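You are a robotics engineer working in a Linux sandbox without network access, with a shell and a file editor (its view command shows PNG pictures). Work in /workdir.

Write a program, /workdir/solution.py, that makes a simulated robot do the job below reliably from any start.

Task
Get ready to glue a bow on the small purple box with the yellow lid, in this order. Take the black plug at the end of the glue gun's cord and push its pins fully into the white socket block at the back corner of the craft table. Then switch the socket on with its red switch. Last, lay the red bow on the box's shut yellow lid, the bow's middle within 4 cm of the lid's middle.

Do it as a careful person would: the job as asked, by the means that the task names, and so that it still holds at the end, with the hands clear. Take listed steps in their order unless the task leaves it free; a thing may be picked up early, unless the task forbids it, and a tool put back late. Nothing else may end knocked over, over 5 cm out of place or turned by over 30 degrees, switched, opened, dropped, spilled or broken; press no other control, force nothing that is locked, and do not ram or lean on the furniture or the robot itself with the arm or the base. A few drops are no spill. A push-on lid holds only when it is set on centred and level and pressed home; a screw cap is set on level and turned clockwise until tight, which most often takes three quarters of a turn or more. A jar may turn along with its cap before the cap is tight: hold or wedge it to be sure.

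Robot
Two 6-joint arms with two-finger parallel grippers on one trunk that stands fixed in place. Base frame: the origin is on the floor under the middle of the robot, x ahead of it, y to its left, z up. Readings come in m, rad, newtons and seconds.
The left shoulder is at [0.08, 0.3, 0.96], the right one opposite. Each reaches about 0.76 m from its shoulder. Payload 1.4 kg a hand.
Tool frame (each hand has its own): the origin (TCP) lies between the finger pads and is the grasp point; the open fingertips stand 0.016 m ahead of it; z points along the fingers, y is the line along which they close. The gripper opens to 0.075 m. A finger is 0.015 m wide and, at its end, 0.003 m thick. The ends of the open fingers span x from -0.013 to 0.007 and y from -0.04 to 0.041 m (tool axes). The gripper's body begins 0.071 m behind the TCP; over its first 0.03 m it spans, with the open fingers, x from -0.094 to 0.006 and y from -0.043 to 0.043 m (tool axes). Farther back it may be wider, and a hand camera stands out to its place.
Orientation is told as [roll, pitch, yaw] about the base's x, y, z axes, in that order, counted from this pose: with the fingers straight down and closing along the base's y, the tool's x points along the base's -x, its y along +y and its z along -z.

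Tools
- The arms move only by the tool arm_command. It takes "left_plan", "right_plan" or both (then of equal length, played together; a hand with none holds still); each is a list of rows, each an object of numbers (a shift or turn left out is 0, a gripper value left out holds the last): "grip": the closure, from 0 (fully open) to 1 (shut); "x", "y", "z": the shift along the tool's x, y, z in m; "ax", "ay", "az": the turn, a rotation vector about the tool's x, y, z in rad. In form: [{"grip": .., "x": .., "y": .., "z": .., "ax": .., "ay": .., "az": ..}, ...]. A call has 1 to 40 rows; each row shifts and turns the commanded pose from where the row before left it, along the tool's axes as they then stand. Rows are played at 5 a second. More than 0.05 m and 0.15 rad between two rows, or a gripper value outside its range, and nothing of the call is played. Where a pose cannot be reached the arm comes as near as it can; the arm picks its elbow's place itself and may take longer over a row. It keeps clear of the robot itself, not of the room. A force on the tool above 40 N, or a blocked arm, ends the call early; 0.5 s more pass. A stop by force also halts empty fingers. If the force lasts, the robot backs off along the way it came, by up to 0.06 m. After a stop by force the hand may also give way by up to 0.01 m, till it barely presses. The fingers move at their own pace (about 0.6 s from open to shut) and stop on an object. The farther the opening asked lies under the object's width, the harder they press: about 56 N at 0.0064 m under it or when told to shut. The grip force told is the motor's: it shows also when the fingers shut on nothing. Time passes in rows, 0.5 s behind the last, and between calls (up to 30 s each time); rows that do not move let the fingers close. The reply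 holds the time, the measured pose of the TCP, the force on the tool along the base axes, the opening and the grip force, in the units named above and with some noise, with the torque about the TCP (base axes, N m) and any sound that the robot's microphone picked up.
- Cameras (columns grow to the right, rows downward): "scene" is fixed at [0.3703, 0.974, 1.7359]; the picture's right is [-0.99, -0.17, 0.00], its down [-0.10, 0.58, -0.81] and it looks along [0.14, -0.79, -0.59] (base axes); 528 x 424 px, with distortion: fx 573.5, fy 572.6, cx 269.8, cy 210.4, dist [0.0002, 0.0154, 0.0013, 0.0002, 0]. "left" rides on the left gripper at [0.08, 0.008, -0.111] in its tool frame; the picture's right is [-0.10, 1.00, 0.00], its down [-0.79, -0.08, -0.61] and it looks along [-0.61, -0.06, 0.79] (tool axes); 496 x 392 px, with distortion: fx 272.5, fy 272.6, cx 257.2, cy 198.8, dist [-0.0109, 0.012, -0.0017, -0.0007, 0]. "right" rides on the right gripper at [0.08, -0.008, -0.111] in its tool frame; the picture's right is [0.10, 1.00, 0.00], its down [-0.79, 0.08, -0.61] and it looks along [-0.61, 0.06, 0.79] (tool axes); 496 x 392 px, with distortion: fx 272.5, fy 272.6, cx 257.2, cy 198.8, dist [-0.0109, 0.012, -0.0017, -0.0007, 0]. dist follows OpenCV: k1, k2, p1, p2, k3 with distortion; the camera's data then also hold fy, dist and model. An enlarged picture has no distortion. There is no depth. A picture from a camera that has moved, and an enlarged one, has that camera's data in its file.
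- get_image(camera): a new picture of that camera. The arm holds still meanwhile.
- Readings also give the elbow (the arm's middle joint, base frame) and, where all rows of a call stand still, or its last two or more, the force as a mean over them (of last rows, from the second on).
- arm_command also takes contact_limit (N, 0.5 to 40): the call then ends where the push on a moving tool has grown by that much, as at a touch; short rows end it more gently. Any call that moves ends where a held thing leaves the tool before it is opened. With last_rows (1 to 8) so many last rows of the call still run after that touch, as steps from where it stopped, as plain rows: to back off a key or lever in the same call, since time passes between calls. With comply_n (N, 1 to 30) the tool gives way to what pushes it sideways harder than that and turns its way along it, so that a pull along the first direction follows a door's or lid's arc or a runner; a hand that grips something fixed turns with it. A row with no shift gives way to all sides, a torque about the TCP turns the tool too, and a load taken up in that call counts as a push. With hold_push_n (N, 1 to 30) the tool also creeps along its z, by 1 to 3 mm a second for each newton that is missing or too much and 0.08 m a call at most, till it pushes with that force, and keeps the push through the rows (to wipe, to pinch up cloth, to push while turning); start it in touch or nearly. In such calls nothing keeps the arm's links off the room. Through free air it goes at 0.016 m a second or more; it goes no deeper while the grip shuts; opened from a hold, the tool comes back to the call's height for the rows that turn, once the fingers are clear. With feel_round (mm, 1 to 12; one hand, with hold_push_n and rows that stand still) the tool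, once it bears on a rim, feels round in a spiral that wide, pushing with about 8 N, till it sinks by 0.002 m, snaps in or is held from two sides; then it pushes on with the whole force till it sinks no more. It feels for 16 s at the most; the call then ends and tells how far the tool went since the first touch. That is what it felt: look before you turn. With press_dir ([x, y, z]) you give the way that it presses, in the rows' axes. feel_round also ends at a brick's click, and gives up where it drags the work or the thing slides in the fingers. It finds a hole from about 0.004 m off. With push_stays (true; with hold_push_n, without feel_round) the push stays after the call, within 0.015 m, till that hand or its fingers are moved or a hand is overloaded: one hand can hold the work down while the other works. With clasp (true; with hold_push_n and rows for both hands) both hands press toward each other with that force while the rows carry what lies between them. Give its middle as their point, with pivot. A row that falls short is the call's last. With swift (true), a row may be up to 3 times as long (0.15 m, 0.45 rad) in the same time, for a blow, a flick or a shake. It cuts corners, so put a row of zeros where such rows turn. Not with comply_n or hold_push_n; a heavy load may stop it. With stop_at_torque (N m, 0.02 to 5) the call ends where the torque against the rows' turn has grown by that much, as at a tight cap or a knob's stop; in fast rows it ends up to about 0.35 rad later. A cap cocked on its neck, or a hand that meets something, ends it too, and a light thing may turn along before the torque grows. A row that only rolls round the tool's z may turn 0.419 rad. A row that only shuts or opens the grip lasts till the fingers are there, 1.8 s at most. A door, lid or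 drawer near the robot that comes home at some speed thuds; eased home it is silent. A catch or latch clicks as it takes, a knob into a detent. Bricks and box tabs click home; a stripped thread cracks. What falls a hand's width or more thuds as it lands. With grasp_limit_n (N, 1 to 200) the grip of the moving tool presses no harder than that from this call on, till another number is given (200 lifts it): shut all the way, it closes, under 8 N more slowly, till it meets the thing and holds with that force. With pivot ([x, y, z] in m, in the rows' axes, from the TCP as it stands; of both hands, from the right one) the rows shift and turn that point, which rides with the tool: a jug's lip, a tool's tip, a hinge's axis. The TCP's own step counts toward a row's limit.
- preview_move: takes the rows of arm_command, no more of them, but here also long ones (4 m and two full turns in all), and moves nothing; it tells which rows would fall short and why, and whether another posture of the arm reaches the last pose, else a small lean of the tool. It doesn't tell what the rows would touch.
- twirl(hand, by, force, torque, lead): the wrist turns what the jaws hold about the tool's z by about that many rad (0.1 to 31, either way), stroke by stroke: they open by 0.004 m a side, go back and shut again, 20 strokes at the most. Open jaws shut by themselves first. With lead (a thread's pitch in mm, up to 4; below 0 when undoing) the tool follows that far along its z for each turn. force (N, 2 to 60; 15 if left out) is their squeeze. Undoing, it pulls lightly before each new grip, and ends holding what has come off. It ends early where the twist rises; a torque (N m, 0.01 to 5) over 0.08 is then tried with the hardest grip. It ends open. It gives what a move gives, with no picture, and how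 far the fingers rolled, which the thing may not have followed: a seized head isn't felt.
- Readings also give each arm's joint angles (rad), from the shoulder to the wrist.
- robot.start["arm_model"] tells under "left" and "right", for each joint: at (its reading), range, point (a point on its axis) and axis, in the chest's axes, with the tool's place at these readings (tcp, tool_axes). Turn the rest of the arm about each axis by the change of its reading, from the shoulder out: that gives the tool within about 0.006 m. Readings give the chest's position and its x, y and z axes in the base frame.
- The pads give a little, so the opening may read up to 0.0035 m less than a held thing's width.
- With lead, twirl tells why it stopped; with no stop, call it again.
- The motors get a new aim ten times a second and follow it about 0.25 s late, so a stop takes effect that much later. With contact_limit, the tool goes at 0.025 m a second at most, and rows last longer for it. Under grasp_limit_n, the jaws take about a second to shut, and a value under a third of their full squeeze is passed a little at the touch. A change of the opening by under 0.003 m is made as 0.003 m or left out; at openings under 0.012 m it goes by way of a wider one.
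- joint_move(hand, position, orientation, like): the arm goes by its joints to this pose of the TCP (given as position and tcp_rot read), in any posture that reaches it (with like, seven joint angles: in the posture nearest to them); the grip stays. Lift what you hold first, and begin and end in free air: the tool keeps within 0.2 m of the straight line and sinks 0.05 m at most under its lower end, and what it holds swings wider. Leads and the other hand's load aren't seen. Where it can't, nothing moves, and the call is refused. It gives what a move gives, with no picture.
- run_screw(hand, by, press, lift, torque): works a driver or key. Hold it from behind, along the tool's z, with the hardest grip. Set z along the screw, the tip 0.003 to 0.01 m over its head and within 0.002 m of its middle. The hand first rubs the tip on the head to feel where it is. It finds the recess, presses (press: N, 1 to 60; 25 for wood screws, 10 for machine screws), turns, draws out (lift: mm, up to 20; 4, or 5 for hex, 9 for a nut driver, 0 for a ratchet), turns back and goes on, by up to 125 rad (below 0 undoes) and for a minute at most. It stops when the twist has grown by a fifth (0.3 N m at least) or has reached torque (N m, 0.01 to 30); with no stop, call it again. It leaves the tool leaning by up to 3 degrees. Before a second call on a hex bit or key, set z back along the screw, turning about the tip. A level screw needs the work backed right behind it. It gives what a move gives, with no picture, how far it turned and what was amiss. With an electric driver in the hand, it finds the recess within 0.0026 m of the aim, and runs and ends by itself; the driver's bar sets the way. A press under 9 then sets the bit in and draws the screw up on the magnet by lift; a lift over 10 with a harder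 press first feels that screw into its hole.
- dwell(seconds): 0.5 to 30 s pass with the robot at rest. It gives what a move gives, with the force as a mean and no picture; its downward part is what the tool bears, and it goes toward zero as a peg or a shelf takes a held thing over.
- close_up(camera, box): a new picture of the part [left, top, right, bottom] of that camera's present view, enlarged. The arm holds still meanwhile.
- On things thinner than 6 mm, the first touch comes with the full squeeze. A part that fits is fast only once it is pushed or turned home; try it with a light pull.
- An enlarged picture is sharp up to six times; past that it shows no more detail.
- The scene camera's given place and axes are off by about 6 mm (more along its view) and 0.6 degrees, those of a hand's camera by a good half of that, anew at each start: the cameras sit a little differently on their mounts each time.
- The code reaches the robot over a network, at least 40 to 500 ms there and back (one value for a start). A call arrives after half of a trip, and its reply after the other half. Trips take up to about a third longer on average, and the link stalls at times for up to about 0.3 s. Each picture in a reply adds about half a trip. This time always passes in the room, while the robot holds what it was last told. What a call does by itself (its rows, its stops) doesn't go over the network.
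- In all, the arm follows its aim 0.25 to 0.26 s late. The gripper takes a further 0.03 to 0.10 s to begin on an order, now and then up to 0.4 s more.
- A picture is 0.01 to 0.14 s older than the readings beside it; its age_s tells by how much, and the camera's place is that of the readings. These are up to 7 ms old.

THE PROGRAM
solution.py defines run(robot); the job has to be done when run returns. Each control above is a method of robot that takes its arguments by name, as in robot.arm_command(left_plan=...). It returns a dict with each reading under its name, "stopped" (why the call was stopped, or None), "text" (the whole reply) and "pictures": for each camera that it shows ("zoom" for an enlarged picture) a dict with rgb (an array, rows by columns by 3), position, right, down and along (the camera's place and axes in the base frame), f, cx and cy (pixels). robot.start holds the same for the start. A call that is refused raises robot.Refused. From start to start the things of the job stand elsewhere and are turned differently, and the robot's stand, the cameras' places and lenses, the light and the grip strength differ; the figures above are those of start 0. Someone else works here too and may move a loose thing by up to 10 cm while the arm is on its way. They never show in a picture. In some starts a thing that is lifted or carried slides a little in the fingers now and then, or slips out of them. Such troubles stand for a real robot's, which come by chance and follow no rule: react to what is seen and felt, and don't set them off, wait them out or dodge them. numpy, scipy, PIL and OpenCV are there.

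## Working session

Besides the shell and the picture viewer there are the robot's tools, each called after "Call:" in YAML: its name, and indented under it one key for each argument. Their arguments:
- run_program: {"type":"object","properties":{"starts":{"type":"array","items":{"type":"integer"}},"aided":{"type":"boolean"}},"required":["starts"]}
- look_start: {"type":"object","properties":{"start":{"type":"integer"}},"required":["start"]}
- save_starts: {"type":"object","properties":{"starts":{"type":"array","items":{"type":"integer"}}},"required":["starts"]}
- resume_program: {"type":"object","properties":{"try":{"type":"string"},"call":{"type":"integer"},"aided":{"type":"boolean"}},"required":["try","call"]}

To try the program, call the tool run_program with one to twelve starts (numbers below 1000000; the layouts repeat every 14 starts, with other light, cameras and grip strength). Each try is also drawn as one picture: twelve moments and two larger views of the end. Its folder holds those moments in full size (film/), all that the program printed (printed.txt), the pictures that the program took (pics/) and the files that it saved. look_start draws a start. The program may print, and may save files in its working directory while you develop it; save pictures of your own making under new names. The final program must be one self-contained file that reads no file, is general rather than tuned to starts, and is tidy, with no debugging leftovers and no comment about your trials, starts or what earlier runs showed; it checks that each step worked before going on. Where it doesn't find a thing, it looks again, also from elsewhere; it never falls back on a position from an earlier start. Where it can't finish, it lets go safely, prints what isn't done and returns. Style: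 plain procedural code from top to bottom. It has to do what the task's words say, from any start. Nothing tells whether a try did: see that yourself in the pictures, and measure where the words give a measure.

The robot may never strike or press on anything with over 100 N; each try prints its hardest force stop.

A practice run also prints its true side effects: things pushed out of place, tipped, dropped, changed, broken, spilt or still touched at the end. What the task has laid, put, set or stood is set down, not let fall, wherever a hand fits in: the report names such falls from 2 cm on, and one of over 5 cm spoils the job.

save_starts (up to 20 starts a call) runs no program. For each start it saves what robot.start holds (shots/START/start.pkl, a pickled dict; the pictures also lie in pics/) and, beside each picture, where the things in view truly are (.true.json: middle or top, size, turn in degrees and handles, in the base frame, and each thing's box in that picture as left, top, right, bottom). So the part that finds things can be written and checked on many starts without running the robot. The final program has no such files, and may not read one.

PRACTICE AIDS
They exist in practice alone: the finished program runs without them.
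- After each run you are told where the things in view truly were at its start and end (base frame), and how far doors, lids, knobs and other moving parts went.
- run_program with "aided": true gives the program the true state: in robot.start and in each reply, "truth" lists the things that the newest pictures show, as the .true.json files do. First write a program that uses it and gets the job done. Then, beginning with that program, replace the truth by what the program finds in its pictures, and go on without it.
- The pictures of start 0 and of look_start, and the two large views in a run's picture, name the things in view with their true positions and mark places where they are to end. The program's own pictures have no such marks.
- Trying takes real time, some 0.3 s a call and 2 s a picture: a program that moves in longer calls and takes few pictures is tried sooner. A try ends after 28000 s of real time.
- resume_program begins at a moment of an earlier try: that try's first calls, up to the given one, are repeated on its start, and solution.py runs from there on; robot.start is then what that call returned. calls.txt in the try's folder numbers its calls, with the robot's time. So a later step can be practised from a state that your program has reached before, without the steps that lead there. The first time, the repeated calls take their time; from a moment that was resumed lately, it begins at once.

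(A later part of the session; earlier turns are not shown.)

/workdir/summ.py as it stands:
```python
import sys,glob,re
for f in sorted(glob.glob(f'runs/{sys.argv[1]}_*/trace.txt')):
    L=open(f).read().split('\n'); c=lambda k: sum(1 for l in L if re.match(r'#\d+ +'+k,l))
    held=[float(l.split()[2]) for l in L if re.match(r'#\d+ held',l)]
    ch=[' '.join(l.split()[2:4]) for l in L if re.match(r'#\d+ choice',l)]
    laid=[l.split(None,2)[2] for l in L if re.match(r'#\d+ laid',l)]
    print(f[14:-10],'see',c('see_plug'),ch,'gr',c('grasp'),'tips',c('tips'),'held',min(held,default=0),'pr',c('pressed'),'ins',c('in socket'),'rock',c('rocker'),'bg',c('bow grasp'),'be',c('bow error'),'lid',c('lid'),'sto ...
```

Call:
run_program:
  starts: [212,213,214,215,216,217,218,219,220,221,222,223]

```text
start 212: the program ran to its end; ended at 208 s after 163 calls; force stops 0; side effects: none; picture: runs/033_start212/film.png
truly, at the start (base frame, m): glue gun plug middle [0.391, 0.03, 0.841], turned -28.0 degrees; table socket middle [0.63, 0.35, 0.791], turned -90.0 degrees; socket switch middle [0.63, 0.282, 0.803], turned to -11.0 degrees (shut -11.0, open 11.0); bow middle [0.501, -0.23, 0.825], turned -4.0 degrees; keepsake box middle [0.444, -0.415, 0.882], turned 17.0 degrees; ink pad middle [0.365, -0.2, 0.827], turned -93.0 degrees; rubber stamp middle [0.37, -0.1, 0.851], turned -82.0 degrees; stick-on gem middle [0.495, -0.13, 0.825], turned -90.0 degrees; backing card middle [0.495, -0.107, 0.82], turned -90.0 degrees; stick-on gem middle [0.495, -0.085, 0.825], turned -90.0 degrees; hot glue stick middle [0.49, 0.47, 0.867], slid to 0.0 (shut 0.0, open 0.049); top craft chest drawer middle [0.452, -0.18, 0.697], slid to 0.0 (shut 0.0, open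 0.353); keepsake box lid middle [0.445, -0.419, 0.948], turned to -0.0 degrees (shut 0.0, open 110.0); glue gun cord middle [0.216, 0.315, 0.776]; glue gun middle [0.49, 0.554, 0.815], turned 90.0 degrees; sponge middle [0.62, -0.12, 0.836]
truly, at the end (base frame, m): glue gun plug middle [0.63, 0.35, 0.805], turned 90.0 degrees; table socket middle [0.63, 0.35, 0.791], turned -90.0 degrees; socket switch middle [0.63, 0.282, 0.803], turned to 11.0 degrees (shut -11.0, open 11.0); bow middle [0.449, -0.415, 0.956], turned -15.0 degrees; keepsake box middle [0.444, -0.415, 0.882], turned 17.0 degrees; keepsake box lid middle [0.445, -0.419, 0.948], turned to -0.0 degrees (shut 0.0, open 110.0); hot glue stick middle [0.49, 0.47, 0.867], slid to 0.0 (shut 0.0, open 0.049); ink pad middle [0.365, -0.2, 0.827], turned -93.0 degrees; glue gun cord middle [0.367, 0.35, 0.773]; rubber stamp middle [0.37, -0.1, 0.851], turned -82.0 degrees; glue gun middle [0.49, 0.554, 0.815], turned 90.0 degrees; stick-on gem middle [0.495, -0.13, 0.825], turned -90.0 degrees; backing card middle [0.495, -0.107, 0.82], turned -90.0 degrees; stick-on gem middle [0.495, -0.085, 0.825], turned -90.0 degrees; dial middle [0.67, -0.23, 0.868], turned to 0.0 degrees (shut 0.0, open 355.0); paint bottle middle [0.648, -0.225, 1.336], turned -90.0 degrees
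truly, parts that move: socket switch turns from -11 (shut) to 11 (open) degrees: -11 at the start, -11 to 11 on the way, 11 at the end; hot glue stick slides from 0 (shut) to 49 (open) mm: 0 at the start, 0 to 0 on the way, 0 at the end; top craft chest drawer slides from 0 (shut) to 353 (open) mm: 0 at the start, 0 to 0 on the way, 0 at the end; keepsake box lid turns from 0 (shut) to 110 (open) degrees: -0 at the start, -0 to -0 on the way, -0 at the end; small spray bottle trigger turns from 0 (shut) to 20 (open) degrees: -0 at the start, -0 to -0 on the way, -0 at the end; dial turns from 0 (shut) to 355 (open) degrees: 0 at the start, 0 to 0 on the way, 0 at the end
All done.

start 213: the program ran to its end; ended at 194 s after 136 calls; force stops 0; side effects: none; picture: runs/033_start213/film.png
truly, at the start (base frame, m): glue gun plug middle [0.435, 0.149, 0.841], turned -28.0 degrees; table socket middle [0.63, 0.35, 0.791], turned -90.0 degrees; socket switch middle [0.63, 0.282, 0.803], turned to -11.0 degrees (shut -11.0, open 11.0); bow middle [0.426, -0.208, 0.825], turned 95.0 degrees; keepsake box middle [0.38, -0.451, 0.882], turned 125.0 degrees; ink pad middle [0.365, -0.2, 0.827], turned -93.0 degrees; keepsake box drawer middle [0.395, -0.441, 0.842], slid to 0.0 (shut 0.0, open 0.095); stick-on gem middle [0.495, -0.13, 0.825], turned -90.0 degrees; dial middle [0.67, -0.23, 0.868], turned to 0.0 degrees (shut 0.0, open 355.0); kitchen timer middle [0.67, -0.23, 0.837], turned -90.0 degrees; hot glue stick middle [0.49, 0.47, 0.867], slid to 0.0 (shut 0.0, open 0.049); keepsake box lid middle [0.383, -0.449, 0.948], turned to -0.0 degrees (shut 0.0, open 110.0); backing card middle [0.495, -0.107, 0.82], turned -90.0 degrees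; glue gun cord middle [0.227, 0.362, 0.778]; sponge middle [0.62, -0.12, 0.836]; top craft chest drawer middle [0.452, -0.18, 0.697], slid to 0.0 (shut 0.0, open 0.353)
truly, at the end (base frame, m): glue gun plug middle [0.63, 0.35, 0.805], turned -90.0 degrees; table socket middle [0.63, 0.35, 0.791], turned -90.0 degrees; socket switch middle [0.63, 0.282, 0.803], turned to 11.0 degrees (shut -11.0, open 11.0); bow middle [0.386, -0.459, 0.956], turned -28.0 degrees; keepsake box middle [0.379, -0.453, 0.882], turned 125.0 degrees; keepsake box lid middle [0.382, -0.451, 0.948], turned to -0.0 degrees (shut 0.0, open 110.0); keepsake box drawer middle [0.394, -0.442, 0.842], slid to 0.0 (shut 0.0, open 0.095); hot glue stick middle [0.49, 0.47, 0.867], slid to 0.0 (shut 0.0, open 0.049); ink pad middle [0.365, -0.2, 0.827], turned -93.0 degrees; glue gun cord middle [0.314, 0.437, 0.768]; rubber stamp middle [0.37, -0.1, 0.851], turned -82.0 degrees; glue gun middle [0.49, 0.554, 0.815], turned 90.0 degrees; glue gun trigger middle [0.49, 0.547, 0.807], turned to -0.0 degrees (shut 0.0, open 24.0); stick-on gem middle [0.495, -0.13, 0.825], turned -90.0 degrees; backing card middle [0.495, -0.107, 0.82], turned -90.0 degrees; stick-on gem middle [0.495, -0.085, 0.825], turned -90.0 degrees
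truly, parts that move: socket switch turns from -11 (shut) to 11 (open) degrees: -11 at the start, -11 to 11 on the way, 11 at the end; keepsake box drawer slides from 0 (shut) to 95 (open) mm: 0 at the start, 0 to 0 on the way, 0 at the end; dial turns from 0 (shut) to 355 (open) degrees: 0 at the start, 0 to 0 on the way, 0 at the end; hot glue stick slides from 0 (shut) to 49 (open) mm: 0 at the start, 0 to 0 on the way, 0 at the end; keepsake box lid turns from 0 (shut) to 110 (open) degrees: -0 at the start, -0 to -0 on the way, -0 at the end; top craft chest drawer slides from 0 (shut) to 353 (open) mm: 0 at the start, 0 to 0 on the way, 0 at the end; glue gun trigger turns from 0 (shut) to 24 (open) degrees: -0 at the start, -0 to -0 on the way, -0 at the end; small spray bottle trigger turns from 0 (shut) to 20 (open) degrees: -0 at the start, -0 to -0 on the way, -0 at the end
All done.

start 214: the program ran to its end; ended at 173 s after 159 calls; force stops 0; side effects: none; picture: runs/033_start214/film.png
truly, at the start (base frame, m): glue gun plug middle [0.479, 0.118, 0.841], turned 74.0 degrees; table socket middle [0.68, 0.4, 0.791], turned -90.0 degrees; socket switch middle [0.68, 0.332, 0.803], turned to -11.0 degrees (shut -11.0, open 11.0); bow middle [0.621, -0.223, 0.825], turned -55.0 degrees; keepsake box middle [0.499, -0.423, 0.882], turned -98.0 degrees; glue gun cord middle [0.35, 0.386, 0.778]; ink pad middle [0.415, -0.15, 0.827], turned -93.0 degrees; keepsake box drawer middle [0.481, -0.42, 0.842], slid to 0.0 (shut 0.0, open 0.095); keepsake box lid middle [0.495, -0.422, 0.948], turned to -0.0 degrees (shut 0.0, open 110.0); hot glue stick middle [0.54, 0.52, 0.867], slid to 0.0 (shut 0.0, open 0.049); rubber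 stamp middle [0.42, -0.05, 0.851], turned -82.0 degrees; glue gun middle [0.54, 0.604, 0.815], turned 90.0 degrees; top craft chest drawer middle [0.502, -0.13, 0.697], slid to 0.0 (shut 0.0, open 0.353); stick-on gem middle [0.545, -0.08, 0.825], turned -90.0 degrees; bead jar middle [0.72, 0.17, 0.866], turned -90.0 degrees; bead jar lid middle [0.72, 0.17, 0.909], turned -90.0 degrees
truly, at the end (base frame, m): glue gun plug middle [0.68, 0.4, 0.805], turned 90.0 degrees; table socket middle [0.68, 0.4, 0.791], turned -90.0 degrees; socket switch middle [0.68, 0.332, 0.803], turned to 11.0 degrees (shut -11.0, open 11.0); bow middle [0.498, -0.431, 0.956], turned -50.0 degrees; keepsake box middle [0.499, -0.424, 0.882], turned -98.0 degrees; keepsake box lid middle [0.495, -0.424, 0.948], turned to -0.0 degrees (shut 0.0, open 110.0); keepsake box drawer middle [0.481, -0.422, 0.842], slid to 0.0 (shut 0.0, open 0.095); ink pad middle [0.415, -0.15, 0.827], turned -93.0 degrees; glue gun cord middle [0.429, 0.469, 0.768]; hot glue stick middle [0.54, 0.52, 0.867], slid to 0.0 (shut 0.0, open 0.049); rubber stamp middle [0.42, -0.05, 0.851], turned -82.0 degrees; glue gun middle [0.54, 0.604, 0.815], turned 90.0 degrees; stick-on gem middle [0.545, -0.08, 0.825], turned -90.0 degrees; backing card middle [0.545, -0.057, 0.82], turned -90.0 degrees
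truly, parts that move: socket switch turns from -11 (shut) to 11 (open) degrees: -11 at the start, -11 to 11 on the way, 11 at the end; keepsake box drawer slides from 0 (shut) to 95 (open) mm: 0 at the start, 0 to 0 on the way, 0 at the end; keepsake box lid turns from 0 (shut) to 110 (open) degrees: -0 at the start, -0 to -0 on the way, -0 at the end; hot glue stick slides from 0 (shut) to 49 (open) mm: 0 at the start, 0 to 0 on the way, 0 at the end; top craft chest drawer slides from 0 (shut) to 353 (open) mm: 0 at the start, 0 to 0 on the way, 0 at the end; small spray bottle trigger turns from 0 (shut) to 20 (open) degrees: -0 at the start, -0 to -0 on the way, -0 at the end; dial turns from 0 (shut) to 355 (open) degrees: 0 at the start, 0 to 0 on the way, 0 at the end
All done.

start 215: the program ran to its end; ended at 171 s after 135 calls; force stops 0; side effects: none; picture: runs/033_start215/film.png
truly, at the start (base frame, m): glue gun plug middle [0.445, 0.138, 0.841], turned 163.0 degrees; table socket middle [0.63, 0.35, 0.791], turned -90.0 degrees; socket switch middle [0.63, 0.282, 0.803], turned to -11.0 degrees (shut -11.0, open 11.0); bow middle [0.51, -0.214, 0.825], turned 48.0 degrees; keepsake box middle [0.438, -0.476, 0.882], turned -108.0 degrees; stick-on gem middle [0.495, -0.13, 0.825], turned -90.0 degrees; glue gun cord middle [0.27, 0.37, 0.769]; dial middle [0.67, -0.23, 0.868], turned to 0.0 degrees (shut 0.0, open 355.0); keepsake box drawer middle [0.421, -0.47, 0.842], slid to 0.0 (shut 0.0, open 0.095); kitchen timer middle [0.67, -0.23, 0.837], turned -90.0 degrees; hot glue stick middle [0.49, 0.47, 0.867], slid to 0.0 (shut 0.0, open 0.049); keepsake box lid middle [0.434, -0.475, 0.948], turned to -0.0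 degrees (shut 0.0, open 110.0); backing card middle [0.495, -0.107, 0.82], turned -90.0 degrees; top craft chest drawer middle [0.452, -0.18, 0.697], slid to 0.0 (shut 0.0, open 0.353); sponge middle [0.62, -0.12, 0.836]; rubber stamp middle [0.37, -0.1, 0.851], turned -82.0 degrees
truly, at the end (base frame, m): glue gun plug middle [0.63, 0.35, 0.805], turned -90.0 degrees; table socket middle [0.63, 0.35, 0.791], turned -90.0 degrees; socket switch middle [0.63, 0.282, 0.803], turned to 11.0 degrees (shut -11.0, open 11.0); bow middle [0.427, -0.472, 0.956], turned -63.0 degrees; keepsake box middle [0.438, -0.476, 0.882], turned -108.0 degrees; keepsake box lid middle [0.434, -0.475, 0.948], turned to -0.0 degrees (shut 0.0, open 110.0); keepsake box drawer middle [0.421, -0.47, 0.842], slid to 0.0 (shut 0.0, open 0.095); hot glue stick middle [0.49, 0.47, 0.867], slid to 0.0 (shut 0.0, open 0.049); ink pad middle [0.365, -0.2, 0.827], turned -93.0 degrees; glue gun cord middle [0.293, 0.388, 0.765]; rubber stamp middle [0.37, -0.1, 0.851], turned -82.0 degrees; glue gun middle [0.49, 0.554, 0.815], turned 90.0 degrees; glue gun trigger middle [0.49, 0.547, 0.807], turned to -0.0 degrees (shut 0.0, open 24.0); stick-on gem middle [0.495, -0.13, 0.825], turned -90.0 degrees; backing card middle [0.495, -0.107, 0.82], turned -90.0 degrees; stick-on gem middle [0.495, -0.085, 0.825], turned -90.0 degrees
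truly, parts that move: socket switch turns from -11 (shut) to 11 (open) degrees: -11 at the start, -11 to 11 on the way, 11 at the end; dial turns from 0 (shut) to 355 (open) degrees: 0 at the start, 0 to 0 on the way, 0 at the end; keepsake box drawer slides from 0 (shut) to 95 (open) mm: 0 at the start, 0 to 0 on the way, 0 at the end; hot glue stick slides from 0 (shut) to 49 (open) mm: 0 at the start, 0 to 0 on the way, 0 at the end; keepsake box lid turns from 0 (shut) to 110 (open) degrees: -0 at the start, -0 to -0 on the way, -0 at the end; top craft chest drawer slides from 0 (shut) to 353 (open) mm: 0 at the start, 0 to 0 on the way, 0 at the end; glue gun trigger turns from 0 (shut) to 24 (open) degrees: -0 at the start, -0 to -0 on the way, -0 at the end; small spray bottle trigger turns from 0 (shut) to 20 (open) degrees: -0 at the start, -0 to -0 on the way, -0 at the end
All done.

start 216: the program ran to its end; ended at 153 s after 137 calls; force stops 0; side effects: none; picture: runs/033_start216/film.png
truly, at the start (base frame, m): glue gun plug middle [0.431, 0.054, 0.841], turned -124.0 degrees; table socket middle [0.58, 0.35, 0.791], turned -90.0 degrees; socket switch middle [0.58, 0.282, 0.803], turned to -11.0 degrees (shut -11.0, open 11.0); bow middle [0.397, -0.238, 0.825], turned 121.0 degrees; keepsake box middle [0.411, -0.443, 0.882], turned 170.0 degrees; keepsake box drawer middle [0.414, -0.425, 0.842], slid to 0.0 (shut 0.0, open 0.095); ink pad middle [0.315, -0.2, 0.827], turned -93.0 degrees; keepsake box lid middle [0.412, -0.439, 0.948], turned to -0.0 degrees (shut 0.0, open 110.0); stick-on gem middle [0.445, -0.13, 0.825], turned -90.0 degrees; backing card middle [0.445, -0.107, 0.82], turned -90.0 degrees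; top craft chest drawer middle [0.402, -0.18, 0.697], slid to 0.0 (shut 0.0, open 0.353); rubber stamp middle [0.32, -0.1, 0.851], turned -82.0 degrees; glue gun cord middle [0.217, 0.35, 0.776]; stick-on gem middle [0.445, -0.085, 0.825], turned -90.0 degrees; dial middle [0.62, -0.23, 0.868], turned to 0.0 degrees (shut 0.0, open 355.0); kitchen timer middle [0.62, -0.23, 0.837], turned -90.0 degrees
truly, at the end (base frame, m): glue gun plug middle [0.58, 0.35, 0.805], turned -90.0 degrees; table socket middle [0.58, 0.35, 0.791], turned -90.0 degrees; socket switch middle [0.58, 0.282, 0.803], turned to 11.0 degrees (shut -11.0, open 11.0); bow middle [0.412, -0.442, 0.956], turned 154.0 degrees; keepsake box middle [0.411, -0.442, 0.882], turned 171.0 degrees; keepsake box lid middle [0.412, -0.439, 0.948], turned to -0.0 degrees (shut 0.0, open 110.0); keepsake box drawer middle [0.414, -0.425, 0.842], slid to 0.0 (shut 0.0, open 0.095); ink pad middle [0.315, -0.2, 0.827], turned -93.0 degrees; glue gun cord middle [0.253, 0.414, 0.768]; glue gun middle [0.44, 0.554, 0.815], turned 90.0 degrees; rubber stamp middle [0.32, -0.1, 0.851], turned -82.0 degrees; stick-on gem middle [0.445, -0.13, 0.825], turned -90.0 degrees; backing card middle [0.445, -0.107, 0.82], turned -90.0 degrees; dial middle [0.62, -0.23, 0.868], turned to 0.0 degrees (shut 0.0, open 355.0); stick-on gem middle [0.445, -0.085, 0.825], turned -90.0 degrees; paint bottle middle [0.598, -0.225, 1.336], turned -90.0 degrees
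truly, parts that move: socket switch turns from -11 (shut) to 11 (open) degrees: -11 at the start, -11 to 11 on the way, 11 at the end; keepsake box drawer slides from 0 (shut) to 95 (open) mm: 0 at the start, 0 to 0 on the way, 0 at the end; keepsake box lid turns from 0 (shut) to 110 (open) degrees: -0 at the start, -0 to -0 on the way, -0 at the end; top craft chest drawer slides from 0 (shut) to 353 (open) mm: 0 at the start, 0 to 0 on the way, 0 at the end; dial turns from 0 (shut) to 355 (open) degrees: 0 at the start, 0 to 0 on the way, 0 at the end; small spray bottle trigger turns from 0 (shut) to 20 (open) degrees: -0 at the start, -0 to -0 on the way, -0 at the end
All done.

start 217: the program ran to its end; ended at 189 s after 151 calls; force stops 0; side effects: none; picture: runs/033_start217/film.png
truly, at the start (base frame, m): glue gun plug middle [0.535, 0.14, 0.841], turned 154.0 degrees; table socket middle [0.68, 0.4, 0.791], turned -90.0 degrees; socket switch middle [0.68, 0.332, 0.803], turned to -11.0 degrees (shut -11.0, open 11.0); bow middle [0.426, -0.27, 0.825], turned -45.0 degrees; keepsake box middle [0.624, -0.43, 0.882], turned -82.0 degrees; ink pad middle [0.415, -0.15, 0.827], turned -93.0 degrees; glue gun cord middle [0.335, 0.409, 0.775]; keepsake box drawer middle [0.606, -0.433, 0.842], slid to 0.0 (shut 0.0, open 0.095); rubber stamp middle [0.42, -0.05, 0.851], turned -82.0 degrees; hot glue stick middle [0.54, 0.52, 0.867], slid to 0.0 (shut 0.0, open 0.049); keepsake box lid middle [0.62, -0.431, 0.948], turned to -0.0 degrees (shut 0.0, open 110.0); stick-on gem middle [0.545, -0.08, 0.825], turned -90.0 degrees; top craft chest drawer middle [0.502, -0.13, 0.697], slid to 0.0 (shut 0.0, open 0.353); backing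 card middle [0.545, -0.057, 0.82], turned -90.0 degrees; stick-on gem middle [0.545, -0.035, 0.825], turned -90.0 degrees; glue gun middle [0.54, 0.604, 0.815], turned 90.0 degrees
truly, at the end (base frame, m): glue gun plug middle [0.68, 0.4, 0.805], turned 90.0 degrees; table socket middle [0.68, 0.4, 0.791], turned -90.0 degrees; socket switch middle [0.68, 0.332, 0.803], turned to 11.0 degrees (shut -11.0, open 11.0); bow middle [0.634, -0.44, 0.956], turned -33.0 degrees; keepsake box middle [0.623, -0.433, 0.882], turned -82.0 degrees; keepsake box lid middle [0.619, -0.434, 0.948], turned to -0.0 degrees (shut 0.0, open 110.0); ink pad middle [0.415, -0.15, 0.827], turned -93.0 degrees; hot glue stick middle [0.54, 0.52, 0.867], slid to 0.0 (shut 0.0, open 0.049); glue gun cord middle [0.448, 0.471, 0.766]; keepsake box drawer middle [0.605, -0.436, 0.842], slid to 0.0001 (shut 0.0, open 0.095); rubber stamp middle [0.42, -0.05, 0.851], turned -82.0 degrees; glue gun middle [0.54, 0.604, 0.815], turned 90.0 degrees; stick-on gem middle [0.545, -0.08, 0.825], turned -90.0 degrees; backing card middle [0.545, -0.057, 0.82], turned -90.0 degrees
truly, parts that move: socket switch turns from -11 (shut) to 11 (open) degrees: -11 at the start, -11 to 11 on the way, 11 at the end; keepsake box drawer slides from 0 (shut) to 95 (open) mm: 0 at the start, 0 to 0.1 on the way, 0.1 at the end; hot glue stick slides from 0 (shut) to 49 (open) mm: 0 at the start, 0 to 0 on the way, 0 at the end; keepsake box lid turns from 0 (shut) to 110 (open) degrees: -0 at the start, -0 to -0 on the way, -0 at the end; top craft chest drawer slides from 0 (shut) to 353 (open) mm: 0 at the start, 0 to 0 on the way, 0 at the end; small spray bottle trigger turns from 0 (shut) to 20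 (open) degrees: -0 at the start, -0 to -0 on the way, -0 at the end; dial turns from 0 (shut) to 355 (open) degrees: 0 at the start, 0 to 0 on the way, 0 at the end
All done.

start 218: the program ran to its end; ended at 256 s after 204 calls; force stops 0; side effects: none; picture: runs/033_start218/film.png
truly, at the start (base frame, m): glue gun plug middle [0.424, 0.13, 0.841], turned -133.0 degrees; table socket middle [0.68, 0.35, 0.791], turned -90.0 degrees; socket switch middle [0.68, 0.282, 0.803], turned to -11.0 degrees (shut -11.0, open 11.0); bow middle [0.636, -0.24, 0.825], turned -74.0 degrees; keepsake box middle [0.502, -0.421, 0.882], turned -98.0 degrees; ink pad middle [0.415, -0.2, 0.827], turned -93.0 degrees; glue gun cord middle [0.275, 0.386, 0.772]; keepsake box drawer middle [0.484, -0.419, 0.842], slid to 0.0 (shut 0.0, open 0.095); hot glue stick middle [0.54, 0.47, 0.867], slid to 0.0 (shut 0.0, open 0.049); keepsake box lid middle [0.498, -0.42, 0.948], turned to -0.0 degrees (shut 0.0, open 110.0); rubber stamp middle [0.42, -0.1, 0.851], turned -82.0 degrees; glue gun middle [0.54, 0.554, 0.815], turned 90.0 degrees; glue gun trigger middle [0.54, 0.547, 0.807], turned to -0.0 degrees (shut 0.0, open 24.0); top craft chest drawer middle [0.502, -0.18, 0.697], slid to 0.0 (shut 0.0, open 0.353); bead jar middle [0.72, 0.12, 0.866], turned -90.0 degrees; bead jar lid middle [0.72, 0.12, 0.909], turned -90.0 degrees
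truly, at the end (base frame, m): glue gun plug middle [0.68, 0.35, 0.805], turned -90.0 degrees; table socket middle [0.68, 0.35, 0.791], turned -90.0 degrees; socket switch middle [0.68, 0.282, 0.803], turned to 11.0 degrees (shut -11.0, open 11.0); bow middle [0.497, -0.422, 0.956], turned -53.0 degrees; keepsake box middle [0.505, -0.422, 0.882], turned -98.0 degrees; keepsake box lid middle [0.502, -0.422, 0.948], turned to -0.0 degrees (shut 0.0, open 110.0); keepsake box drawer middle [0.488, -0.42, 0.842], slid to 0.0001 (shut 0.0, open 0.095); ink pad middle [0.415, -0.2, 0.827], turned -93.0 degrees; glue gun cord middle [0.359, 0.418, 0.767]; hot glue stick middle [0.54, 0.47, 0.867], slid to 0.0 (shut 0.0, open 0.049); rubber stamp middle [0.42, -0.1, 0.851], turned -82.0 degrees; stick-on gem middle [0.545, -0.13, 0.825], turned -90.0 degrees; backing card middle [0.545, -0.107, 0.82], turned -90.0 degrees; stick-on gem middle [0.545, -0.085, 0.825], turned -90.0 degrees; top craft chest drawer middle [0.502, -0.18, 0.697], slid to 0.0 (shut 0.0, open 0.353)
truly, parts that move: socket switch turns from -11 (shut) to 11 (open) degrees: -11 at the start, -11 to 11 on the way, 11 at the end; keepsake box drawer slides from 0 (shut) to 95 (open) mm: 0 at the start, 0 to 0.1 on the way, 0.1 at the end; hot glue stick slides from 0 (shut) to 49 (open) mm: 0 at the start, 0 to 0 on the way, 0 at the end; keepsake box lid turns from 0 (shut) to 110 (open) degrees: -0 at the start, -0 to -0 on the way, -0 at the end; glue gun trigger turns from 0 (shut) to 24 (open) degrees: -0 at the start, -0 to -0 on the way, -0 at the end; top craft chest drawer slides from 0 (shut) to 353 (open) mm: 0 at the start, 0 to 0 on the way, 0 at the end; small spray bottle trigger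 turns from 0 (shut) to 20 (open) degrees: -0 at the start, -0 to -0 on the way, -0 at the end; dial turns from 0 (shut) to 355 (open) degrees: 0 at the start, 0 to 0 on the way, 0 at the end
All done.

start 219: the program ran to its end; ended at 214 s after 161 calls; force stops 0; side effects: none; picture: runs/033_start219/film.png
truly, at the start (base frame, m): glue gun plug middle [0.425, 0.114, 0.841], turned 54.0 degrees; table socket middle [0.63, 0.35, 0.791], turned -90.0 degrees; socket switch middle [0.63, 0.282, 0.803], turned to -11.0 degrees (shut -11.0, open 11.0); bow middle [0.479, -0.18, 0.825], turned -8.0 degrees; keepsake box middle [0.471, -0.418, 0.882], turned -15.0 degrees; ink pad middle [0.365, -0.2, 0.827], turned -93.0 degrees; rubber stamp middle [0.37, -0.1, 0.851], turned -82.0 degrees; glue gun cord middle [0.304, 0.347, 0.777]; backing card middle [0.495, -0.107, 0.82], turned -90.0 degrees; stick-on gem middle [0.495, -0.085, 0.825], turned -90.0 degrees; hot glue stick middle [0.49, 0.47, 0.867], slid to 0.0 (shut 0.0, open 0.049); top craft chest drawer middle [0.452, -0.18, 0.697], slid to 0.0 (shut 0.0, open 0.353); keepsake box lid middle [0.47, -0.422, 0.948], turned to -0.0 degrees (shut 0.0, open 110.0); glue gun middle [0.49, 0.554, 0.815], turned 90.0 degrees; sponge middle [0.62, -0.12, 0.836]; bead jar middle [0.67, 0.12, 0.866], turned -90.0 degrees
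truly, at the end (base frame, m): glue gun plug middle [0.63, 0.35, 0.805], turned 90.0 degrees; table socket middle [0.63, 0.35, 0.791], turned -90.0 degrees; socket switch middle [0.63, 0.282, 0.803], turned to 11.0 degrees (shut -11.0, open 11.0); bow middle [0.469, -0.421, 0.956], turned -19.0 degrees; keepsake box middle [0.471, -0.419, 0.882], turned -15.0 degrees; keepsake box lid middle [0.47, -0.423, 0.948], turned to -0.0 degrees (shut 0.0, open 110.0); hot glue stick middle [0.49, 0.47, 0.867], slid to 0.0 (shut 0.0, open 0.049); ink pad middle [0.365, -0.2, 0.827], turned -93.0 degrees; glue gun cord middle [0.378, 0.418, 0.768]; rubber stamp middle [0.37, -0.1, 0.851], turned -82.0 degrees; glue gun middle [0.49, 0.554, 0.815], turned 90.0 degrees; stick-on gem middle [0.495, -0.13, 0.825], turned -90.0 degrees; backing card middle [0.495, -0.107, 0.82], turned -90.0 degrees; stick-on gem middle [0.495, -0.085, 0.825], turned -90.0 degrees; alcohol bottle cap middle [0.26, 0.71, 0.863], turned -100.0 degrees; dial middle [0.67, -0.23, 0.868], turned to 0.0 degrees (shut 0.0, open 355.0)
truly, parts that move: socket switch turns from -11 (shut) to 11 (open) degrees: -11 at the start, -11 to 11 on the way, 11 at the end; hot glue stick slides from 0 (shut) to 49 (open) mm: 0 at the start, 0 to 0 on the way, 0 at the end; top craft chest drawer slides from 0 (shut) to 353 (open) mm: 0 at the start, 0 to 0 on the way, 0 at the end; keepsake box lid turns from 0 (shut) to 110 (open) degrees: -0 at the start, -0 to -0 on the way, -0 at the end; small spray bottle trigger turns from 0 (shut) to 20 (open) degrees: -0 at the start, -0 to -0 on the way, -0 at the end; dial turns from 0 (shut) to 355 (open) degrees: 0 at the start, 0 to 0 on the way, 0 at the end
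All done.

start 220: the program ran to its end; ended at 174 s after 141 calls; force stops 0; side effects: none; picture: runs/033_start220/film.png
truly, at the start (base frame, m): glue gun plug middle [0.523, 0.078, 0.841], turned -108.0 degrees; table socket middle [0.58, 0.4, 0.791], turned -90.0 degrees; socket switch middle [0.58, 0.332, 0.803], turned to -11.0 degrees (shut -11.0, open 11.0); bow middle [0.53, -0.151, 0.825], turned -10.0 degrees; keepsake box middle [0.589, -0.394, 0.882], turned -74.0 degrees; ink pad middle [0.315, -0.15, 0.827], turned -93.0 degrees; glue gun cord middle [0.245, 0.378, 0.781]; keepsake box drawer middle [0.572, -0.399, 0.842], slid to 0.0 (shut 0.0, open 0.095); keepsake box lid middle [0.585, -0.395, 0.948], turned to -0.0 degrees (shut 0.0, open 110.0); stick-on gem middle [0.445, -0.08, 0.825], turned -90.0 degrees; top craft chest drawer middle [0.402, -0.13, 0.697], slid to 0.0 (shut 0.0, open 0.353); dial middle [0.62, -0.18, 0.868], turned to 0.0 degrees (shut 0.0, open 355.0); backing card middle [0.445, -0.057, 0.82], turned -90.0 degrees; kitchen timer middle [0.62, -0.18, 0.837], turned -90.0 degrees; bead jar lid middle [0.62, 0.17, 0.909], turned -90.0 degrees; bead jar middle [0.62, 0.17, 0.866], turned -90.0 degrees
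truly, at the end (base frame, m): glue gun plug middle [0.58, 0.4, 0.805], turned -90.0 degrees; table socket middle [0.58, 0.4, 0.791], turned -90.0 degrees; socket switch middle [0.58, 0.332, 0.803], turned to 11.0 degrees (shut -11.0, open 11.0); bow middle [0.58, -0.403, 0.956], turned -21.0 degrees; keepsake box middle [0.586, -0.403, 0.882], turned -74.0 degrees; keepsake box lid middle [0.583, -0.404, 0.948], turned to -0.0 degrees (shut 0.0, open 110.0); ink pad middle [0.315, -0.15, 0.827], turned -93.0 degrees; keepsake box drawer middle [0.569, -0.407, 0.842], slid to 0.0002 (shut 0.0, open 0.095); glue gun cord middle [0.245, 0.457, 0.767]; glue gun middle [0.44, 0.604, 0.815], turned 90.0 degrees; rubber stamp middle [0.32, -0.05, 0.851], turned -82.0 degrees; bead jar lid middle [0.62, 0.17, 0.909], turned -90.0 degrees; stick-on gem middle [0.445, -0.08, 0.825], turned -90.0 degrees; paint bottle middle [0.569, 0.194, 1.336], turned -84.0 degrees; dial middle [0.62, -0.18, 0.868], turned to 0.0 degrees (shut 0.0, open 355.0); backing card middle [0.445, -0.057, 0.82], turned -90.0 degrees
truly, parts that move: socket switch turns from -11 (shut) to 11 (open) degrees: -11 at the start, -11 to 11 on the way, 11 at the end; keepsake box drawer slides from 0 (shut) to 95 (open) mm: 0 at the start, 0 to 0.2 on the way, 0.2 at the end; keepsake box lid turns from 0 (shut) to 110 (open) degrees: -0 at the start, -0 to -0 on the way, -0 at the end; top craft chest drawer slides from 0 (shut) to 353 (open) mm: 0 at the start, 0 to 0 on the way, 0 at the end; dial turns from 0 (shut) to 355 (open) degrees: 0 at the start, 0 to 0 on the way, 0 at the end; small spray bottle trigger turns from 0 (shut) to 20 (open) degrees: -0 at the start, -0 to -0 on the way, -0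 at the end
All done.

start 221: the program ran to its end; ended at 310 s after 204 calls; force stops 0; side effects: keepsake box was pushed out of place; bow was dropped, not set down; bow was let fall 10 cm into its place; picture: runs/033_start221/film.png
truly, at the start (base frame, m): glue gun plug middle [0.537, 0.111, 0.841], turned 43.0 degrees; table socket middle [0.63, 0.35, 0.791], turned -90.0 degrees; socket switch middle [0.63, 0.282, 0.803], turned to -11.0 degrees (shut -11.0, open 11.0); bow middle [0.537, -0.234, 0.825], turned -78.0 degrees; keepsake box middle [0.501, -0.416, 0.882], turned 112.0 degrees; ink pad middle [0.365, -0.2, 0.827], turned -93.0 degrees; rubber stamp middle [0.37, -0.1, 0.851], turned -82.0 degrees; stick-on gem middle [0.495, -0.13, 0.825], turned -90.0 degrees; glue gun cord middle [0.314, 0.202, 0.788]; backing card middle [0.495, -0.107, 0.82], turned -90.0 degrees; stick-on gem middle [0.495, -0.085, 0.825], turned -90.0 degrees; hot glue stick middle [0.49, 0.47, 0.867], slid to 0.0 (shut 0.0, open 0.049); top craft chest drawer middle [0.452, -0.18, 0.697], slid to 0.0 (shut 0.0, open 0.353); keepsake box drawer middle [0.518, -0.409, 0.842], slid to 0.0 (shut 0.0, open 0.095); keepsake box lid middle [0.505, -0.415, 0.948], turned to -0.0 degrees (shut 0.0, open 110.0); glue gun middle [0.49, 0.554, 0.815], turned 90.0 degrees
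truly, at the end (base frame, m): glue gun plug middle [0.63, 0.35, 0.805], turned 90.0 degrees; table socket middle [0.63, 0.35, 0.791], turned -90.0 degrees; socket switch middle [0.63, 0.282, 0.803], turned to 11.0 degrees (shut -11.0, open 11.0); bow middle [0.374, -0.425, 0.833], turned 35.0 degrees; keepsake box middle [0.503, -0.479, 0.882], turned 117.0 degrees; keepsake box lid middle [0.506, -0.477, 0.948], turned to -0.0 degrees (shut 0.0, open 110.0); hot glue stick middle [0.49, 0.47, 0.867], slid to 0.0 (shut 0.0, open 0.049); ink pad middle [0.365, -0.2, 0.827], turned -93.0 degrees; glue gun cord middle [0.392, 0.29, 0.795]; keepsake box drawer middle [0.519, -0.471, 0.842], slid to -0.0 (shut 0.0, open 0.095); glue gun middle [0.49, 0.554, 0.815], turned 90.0 degrees; rubber stamp middle [0.37, -0.1, 0.851], turned -82.0 degrees; glue gun trigger middle [0.49, 0.547, 0.807], turned to -0.0 degrees (shut 0.0, open 24.0); stick-on gem middle [0.495, -0.13, 0.825], turned -90.0 degrees; backing card middle [0.495, -0.107, 0.82], turned -90.0 degrees; stick-on gem middle [0.495, -0.085, 0.825], turned -90.0 degrees
truly, parts that move: socket switch turns from -11 (shut) to 11 (open) degrees: -11 at the start, -11 to 11 on the way, 11 at the end; hot glue stick slides from 0 (shut) to 49 (open) mm: 0 at the start, 0 to 0 on the way, 0 at the end; top craft chest drawer slides from 0 (shut) to 353 (open) mm: 0 at the start, 0 to 0 on the way, 0 at the end; keepsake box drawer slides from 0 (shut) to 95 (open) mm: 0 at the start, 0 to 0.5 on the way, -0 at the end; keepsake box lid turns from 0 (shut) to 110 (open) degrees: -0 at the start, -0 to 60.2 on the way, -0 at the end; glue gun trigger turns from 0 (shut) to 24 (open) degrees: -0 at the start, -0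 to -0 on the way, -0 at the end; small spray bottle trigger turns from 0 (shut) to 20 (open) degrees: -0 at the start, -0 to -0 on the way, -0 at the end; dial turns from 0 (shut) to 355 (open) degrees: 0 at the start, 0 to 0 on the way, 0 at the end
Not done: lay the bow on the lid (the red bow was not found).

start 222: the program ran to its end; ended at 213 s after 149 calls; force stops 0; side effects: none; picture: runs/033_start222/film.png
truly, at the start (base frame, m): glue gun plug middle [0.49, 0.012, 0.841], turned -162.0 degrees; table socket middle [0.63, 0.35, 0.791], turned -90.0 degrees; socket switch middle [0.63, 0.282, 0.803], turned to -11.0 degrees (shut -11.0, open 11.0); bow middle [0.525, -0.239, 0.825], turned 102.0 degrees; keepsake box middle [0.493, -0.4, 0.882], turned 5.0 degrees; ink pad middle [0.365, -0.2, 0.827], turned -93.0 degrees; rubber stamp middle [0.37, -0.1, 0.851], turned -82.0 degrees; stick-on gem middle [0.495, -0.13, 0.825], turned -90.0 degrees; glue gun cord middle [0.276, 0.338, 0.778]; backing card middle [0.495, -0.107, 0.82], turned -90.0 degrees; stick-on gem middle [0.495, -0.085, 0.825], turned -90.0 degrees; hot glue stick middle [0.49, 0.47, 0.867], slid to 0.0 (shut 0.0, open 0.049); top craft chest drawer middle [0.452, -0.18, 0.697], slid to 0.0 (shut 0.0, open 0.353); keepsake box lid middle [0.493, -0.404, 0.948], turned to -0.0 degrees (shut 0.0, open 110.0); sponge middle [0.62, -0.12, 0.836]; glue gun middle [0.49, 0.554, 0.815], turned 90.0 degrees
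truly, at the end (base frame, m): glue gun plug middle [0.63, 0.35, 0.805], turned -90.0 degrees; table socket middle [0.63, 0.35, 0.791], turned -90.0 degrees; socket switch middle [0.63, 0.282, 0.803], turned to 11.0 degrees (shut -11.0, open 11.0); bow middle [0.493, -0.412, 0.956], turned 166.0 degrees; keepsake box middle [0.492, -0.404, 0.882], turned 6.0 degrees; keepsake box lid middle [0.493, -0.408, 0.948], turned to -0.0 degrees (shut 0.0, open 110.0); hot glue stick middle [0.49, 0.47, 0.867], slid to 0.0 (shut 0.0, open 0.049); ink pad middle [0.365, -0.2, 0.827], turned -93.0 degrees; glue gun cord middle [0.287, 0.401, 0.768]; glue gun middle [0.49, 0.554, 0.815], turned 90.0 degrees; rubber stamp middle [0.37, -0.1, 0.851], turned -82.0 degrees; stick-on gem middle [0.495, -0.13, 0.825], turned -90.0 degrees; backing card middle [0.495, -0.107, 0.82], turned -90.0 degrees; stick-on gem middle [0.495, -0.085, 0.825], turned -90.0 degrees; dial middle [0.67, -0.23, 0.868], turned to 0.0 degrees (shut 0.0, open 355.0); paint bottle middle [0.648, -0.225, 1.336], turned -90.0 degrees
truly, parts that move: socket switch turns from -11 (shut) to 11 (open) degrees: -11 at the start, -11 to 11 on the way, 11 at the end; hot glue stick slides from 0 (shut) to 49 (open) mm: 0 at the start, 0 to 0 on the way, 0 at the end; top craft chest drawer slides from 0 (shut) to 353 (open) mm: 0 at the start, 0 to 0 on the way, 0 at the end; keepsake box lid turns from 0 (shut) to 110 (open) degrees: -0 at the start, -0 to -0 on the way, -0 at the end; small spray bottle trigger turns from 0 (shut) to 20 (open) degrees: -0 at the start, -0 to -0 on the way, -0 at the end; dial turns from 0 (shut) to 355 (open) degrees: 0 at the start, 0 to 0 on the way, 0 at the end
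All done.

start 223: the program ran to its end; ended at 159 s after 124 calls; force stops 0; side effects: none; picture: runs/033_start223/film.png
truly, at the start (base frame, m): glue gun plug middle [0.462, 0.134, 0.841], turned -22.0 degrees; table socket middle [0.58, 0.4, 0.791], turned -90.0 degrees; socket switch middle [0.58, 0.332, 0.803], turned to -11.0 degrees (shut -11.0, open 11.0); bow middle [0.484, -0.186, 0.825], turned -20.0 degrees; keepsake box middle [0.592, -0.417, 0.882], turned -24.0 degrees; ink pad middle [0.315, -0.15, 0.827], turned -93.0 degrees; glue gun cord middle [0.211, 0.361, 0.782]; keepsake box lid middle [0.59, -0.421, 0.948], turned to -0.0 degrees (shut 0.0, open 110.0); stick-on gem middle [0.445, -0.08, 0.825], turned -90.0 degrees; dial middle [0.62, -0.18, 0.868], turned to 0.0 degrees (shut 0.0, open 355.0); top craft chest drawer middle [0.402, -0.13, 0.697], slid to 0.0 (shut 0.0, open 0.353); kitchen timer middle [0.62, -0.18, 0.837], turned -90.0 degrees; backing card middle [0.445, -0.057, 0.82], turned -90.0 degrees; bead jar lid middle [0.62, 0.17, 0.909], turned -90.0 degrees; bead jar middle [0.62, 0.17, 0.866], turned -90.0 degrees; rubber stamp middle [0.32, -0.05, 0.851], turned -82.0 degrees
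truly, at the end (base frame, m): glue gun plug middle [0.58, 0.4, 0.805], turned -90.0 degrees; table socket middle [0.58, 0.4, 0.791], turned -90.0 degrees; socket switch middle [0.58, 0.332, 0.803], turned to 11.0 degrees (shut -11.0, open 11.0); bow middle [0.605, -0.427, 0.956], turned -15.0 degrees; keepsake box middle [0.593, -0.417, 0.882], turned -24.0 degrees; keepsake box lid middle [0.591, -0.421, 0.948], turned to -0.0 degrees (shut 0.0, open 110.0); ink pad middle [0.315, -0.15, 0.827], turned -93.0 degrees; glue gun cord middle [0.253, 0.473, 0.767]; keepsake box drawer middle [0.586, -0.434, 0.842], slid to 0.0 (shut 0.0, open 0.095); glue gun middle [0.44, 0.604, 0.815], turned 90.0 degrees; rubber stamp middle [0.32, -0.05, 0.851], turned -82.0 degrees; bead jar lid middle [0.62, 0.17, 0.909], turned -90.0 degrees; paint bottle middle [0.569, 0.194, 1.336], turned -84.0 degrees; stick-on gem middle [0.445, -0.08, 0.825], turned -90.0 degrees; dial middle [0.62, -0.18, 0.868], turned to 0.0 degrees (shut 0.0, open 355.0); backing card middle [0.445, -0.057, 0.82], turned -90.0 degrees
truly, parts that move: socket switch turns from -11 (shut) to 11 (open) degrees: -11 at the start, -11 to 11 on the way, 11 at the end; keepsake box lid turns from 0 (shut) to 110 (open) degrees: -0 at the start, -0 to -0 on the way, -0 at the end; dial turns from 0 (shut) to 355 (open) degrees: 0 at the start, 0 to 0 on the way, 0 at the end; top craft chest drawer slides from 0 (shut) to 353 (open) mm: 0 at the start, 0 to 0 on the way, 0 at the end; keepsake box drawer slides from 0 (shut) to 95 (open) mm: 0 at the start, 0 to 0 on the way, 0 at the end
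All done.
```

```bash
cd /workdir; python3 summ.py 033 | cut -c1-260; grep -n -E "lid|bow|stop|text|touched|gap|down|laid" runs/033_start221/trace.txt | sed -n '1,200p' | awk -F'#' '{split($2,a," "); if (a[1]>=95) print "#"$2}' | cut -c1-230 | head -70
```

```text
212 see 3 ['180 36'] gr 6 tips 25 held 0.73 pr 1 ins 1 rock 2 bg 1 be 3 lid 4 stops #91lB ['[-0.3 1.2 7.0] True'] #91snap #104click
213 see 6 ['0 36'] gr 6 tips 11 held 0.68 pr 2 ins 1 rock 2 bg 1 be 3 lid 4 stops #63lB #64lB ['[1.5 -6.2 7.0] True'] #64snap #78click
214 see 2 ['180 45'] gr 6 tips 12 held 0.74 pr 1 ins 1 rock 2 bg 1 be 5 lid 4 stops #64lB ['[-0.6 -6.9 7.0] True'] #64snap #78click
215 see 2 ['0 36'] gr 6 tips 13 held 0.7 pr 1 ins 1 rock 2 bg 1 be 3 lid 4 stops #66lB ['[-10.2 4.5 7.0] True'] #66snap #81click
216 see 2 ['0 36'] gr 6 tips 13 held 0.68 pr 1 ins 1 rock 2 bg 1 be 3 lid 4 stops #66lB ['[2.5 -1.5 7.0] True'] #66snap #80click
217 see 2 ['180 48'] gr 3 tips 10 held 0.76 pr 1 ins 1 rock 2 bg 2 be 4 lid 5 stops #55lB ['[10.2 -6.9 7.0] True'] #55snap #69click
218 see 6 ['0 42'] gr 6 tips 9 held 0.66 pr 1 ins 1 rock 2 bg 2 be 8 lid 7 stops #63lB ['[-7.9 1.3 7.0] True'] #63snap #77click
219 see 6 ['180 36'] gr 6 tips 13 held 0.75 pr 1 ins 1 rock 2 bg 2 be 4 lid 5 stops #72lB ['[1.4 -0.1 7.0] True'] #72snap #86click
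220 see 2 ['0 36'] gr 4 tips 10 held 0.65 pr 1 ins 1 rock 2 bg 1 be 4 lid 5 stops #56lB ['[-5.9 2.0 7.0] True'] #56snap #70click
221 see 2 ['180 36'] gr 6 tips 9 held 0.71 pr 1 ins 1 rock 2 bg 2 be 4 lid 3 stops #59lB #177rSLIP ['None False'] #59snap #73click #162thud #177thud
222 see 2 ['0 36'] gr 8 tips 9 held 0.67 pr 1 ins 1 rock 2 bg 2 be 4 lid 5 stops #62lB ['[-4.2 -3.8 7.0] True'] #62snap #76click
223 see 2 ['0 36'] gr 4 tips 12 held 0.68 pr 1 ins 1 rock 2 bg 1 be 3 lid 4 stops  ['[7.8 -5.1 7.0] True'] #59snap #71click
#122 down [42.3 41.5 40.9 40.7 40.0 37.7 37.2 36.4 35.2 33.4 32.9 32.0 30.7 30.1 28.7 28.1 27.0 26.8 24.3 21.3 20.0 19.2 15.3 3.1 2.9 2.8 2.9 2.7 2.2 2.2]
#123 touched [0.540 -0.239 0.823] [0.540 -0.235 0.827]
#124 see_bow 1 None
#124 bow error [-1.2 9.6 0.8]
#157 see_lid 0.467 {'at': array([ 0.532, -0.396,  0.951]), 'heading': 96} None
#160 see_lid 0.894 {'at': array([ 0.512, -0.508,  0.951]), 'heading': 114} None
#161 see_lid 0.000 None None
#162    text: ['heard: thud']
#163 see_lid 1.253 {'at': array([ 0.496, -0.472,  0.951]), 'heading': 114} None
#165 see_lid 1.270 {'at': array([ 0.5  , -0.476,  0.951]), 'heading': 114} None
#165 fit_lid 69 [20.0 14.0 20.0 15.0] [0.9 -0.3 1.5] [-10.9 -9.9 3.9]
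#165 lid {'at': array([ 0.5102, -0.4702,  0.951 ]), 'heading': 114} [-1.2 2.2 -0.7] [0.000 0.000 0.304]
#165 see_bow 0 None
#165 laid None False
#167 see_bow 1 None
#169 see_bow 1 None
#169 bow grasp -82.622 0 15
#174 see_bow 1 None
#174 bow error [-1.1 0.2 -2.9]
#175 gap 0.020 12.400
#177    text: ['heard: thud']
#177 stop right stopped in row 14 (right hand): the held thing left the tool; the commanded pose is now the measured one
#181 see_lid 1.279 {'at': array([ 0.516, -0.452,  0.951]), 'heading': 117} None
#183 see_lid 1.261 {'at': array([ 0.504, -0.488,  0.951]), 'heading': 114} None
#183 fit_lid 72 [17.0 20.0 17.0 18.0] [-1.118 0.428 0.018] [1.3 3.2 -3.0]
#183 lid {'at': array([ 0.5031, -0.4901,  0.951 ]), 'heading': 114} [-2.3 2.6 -0.7] [0.0 0.0 -2.9]
#183 see_bow 0 None
#183 laid None False
#185 see_bow 0 None
#188 see_bow 0 None
#196 see_bow 0 None
```

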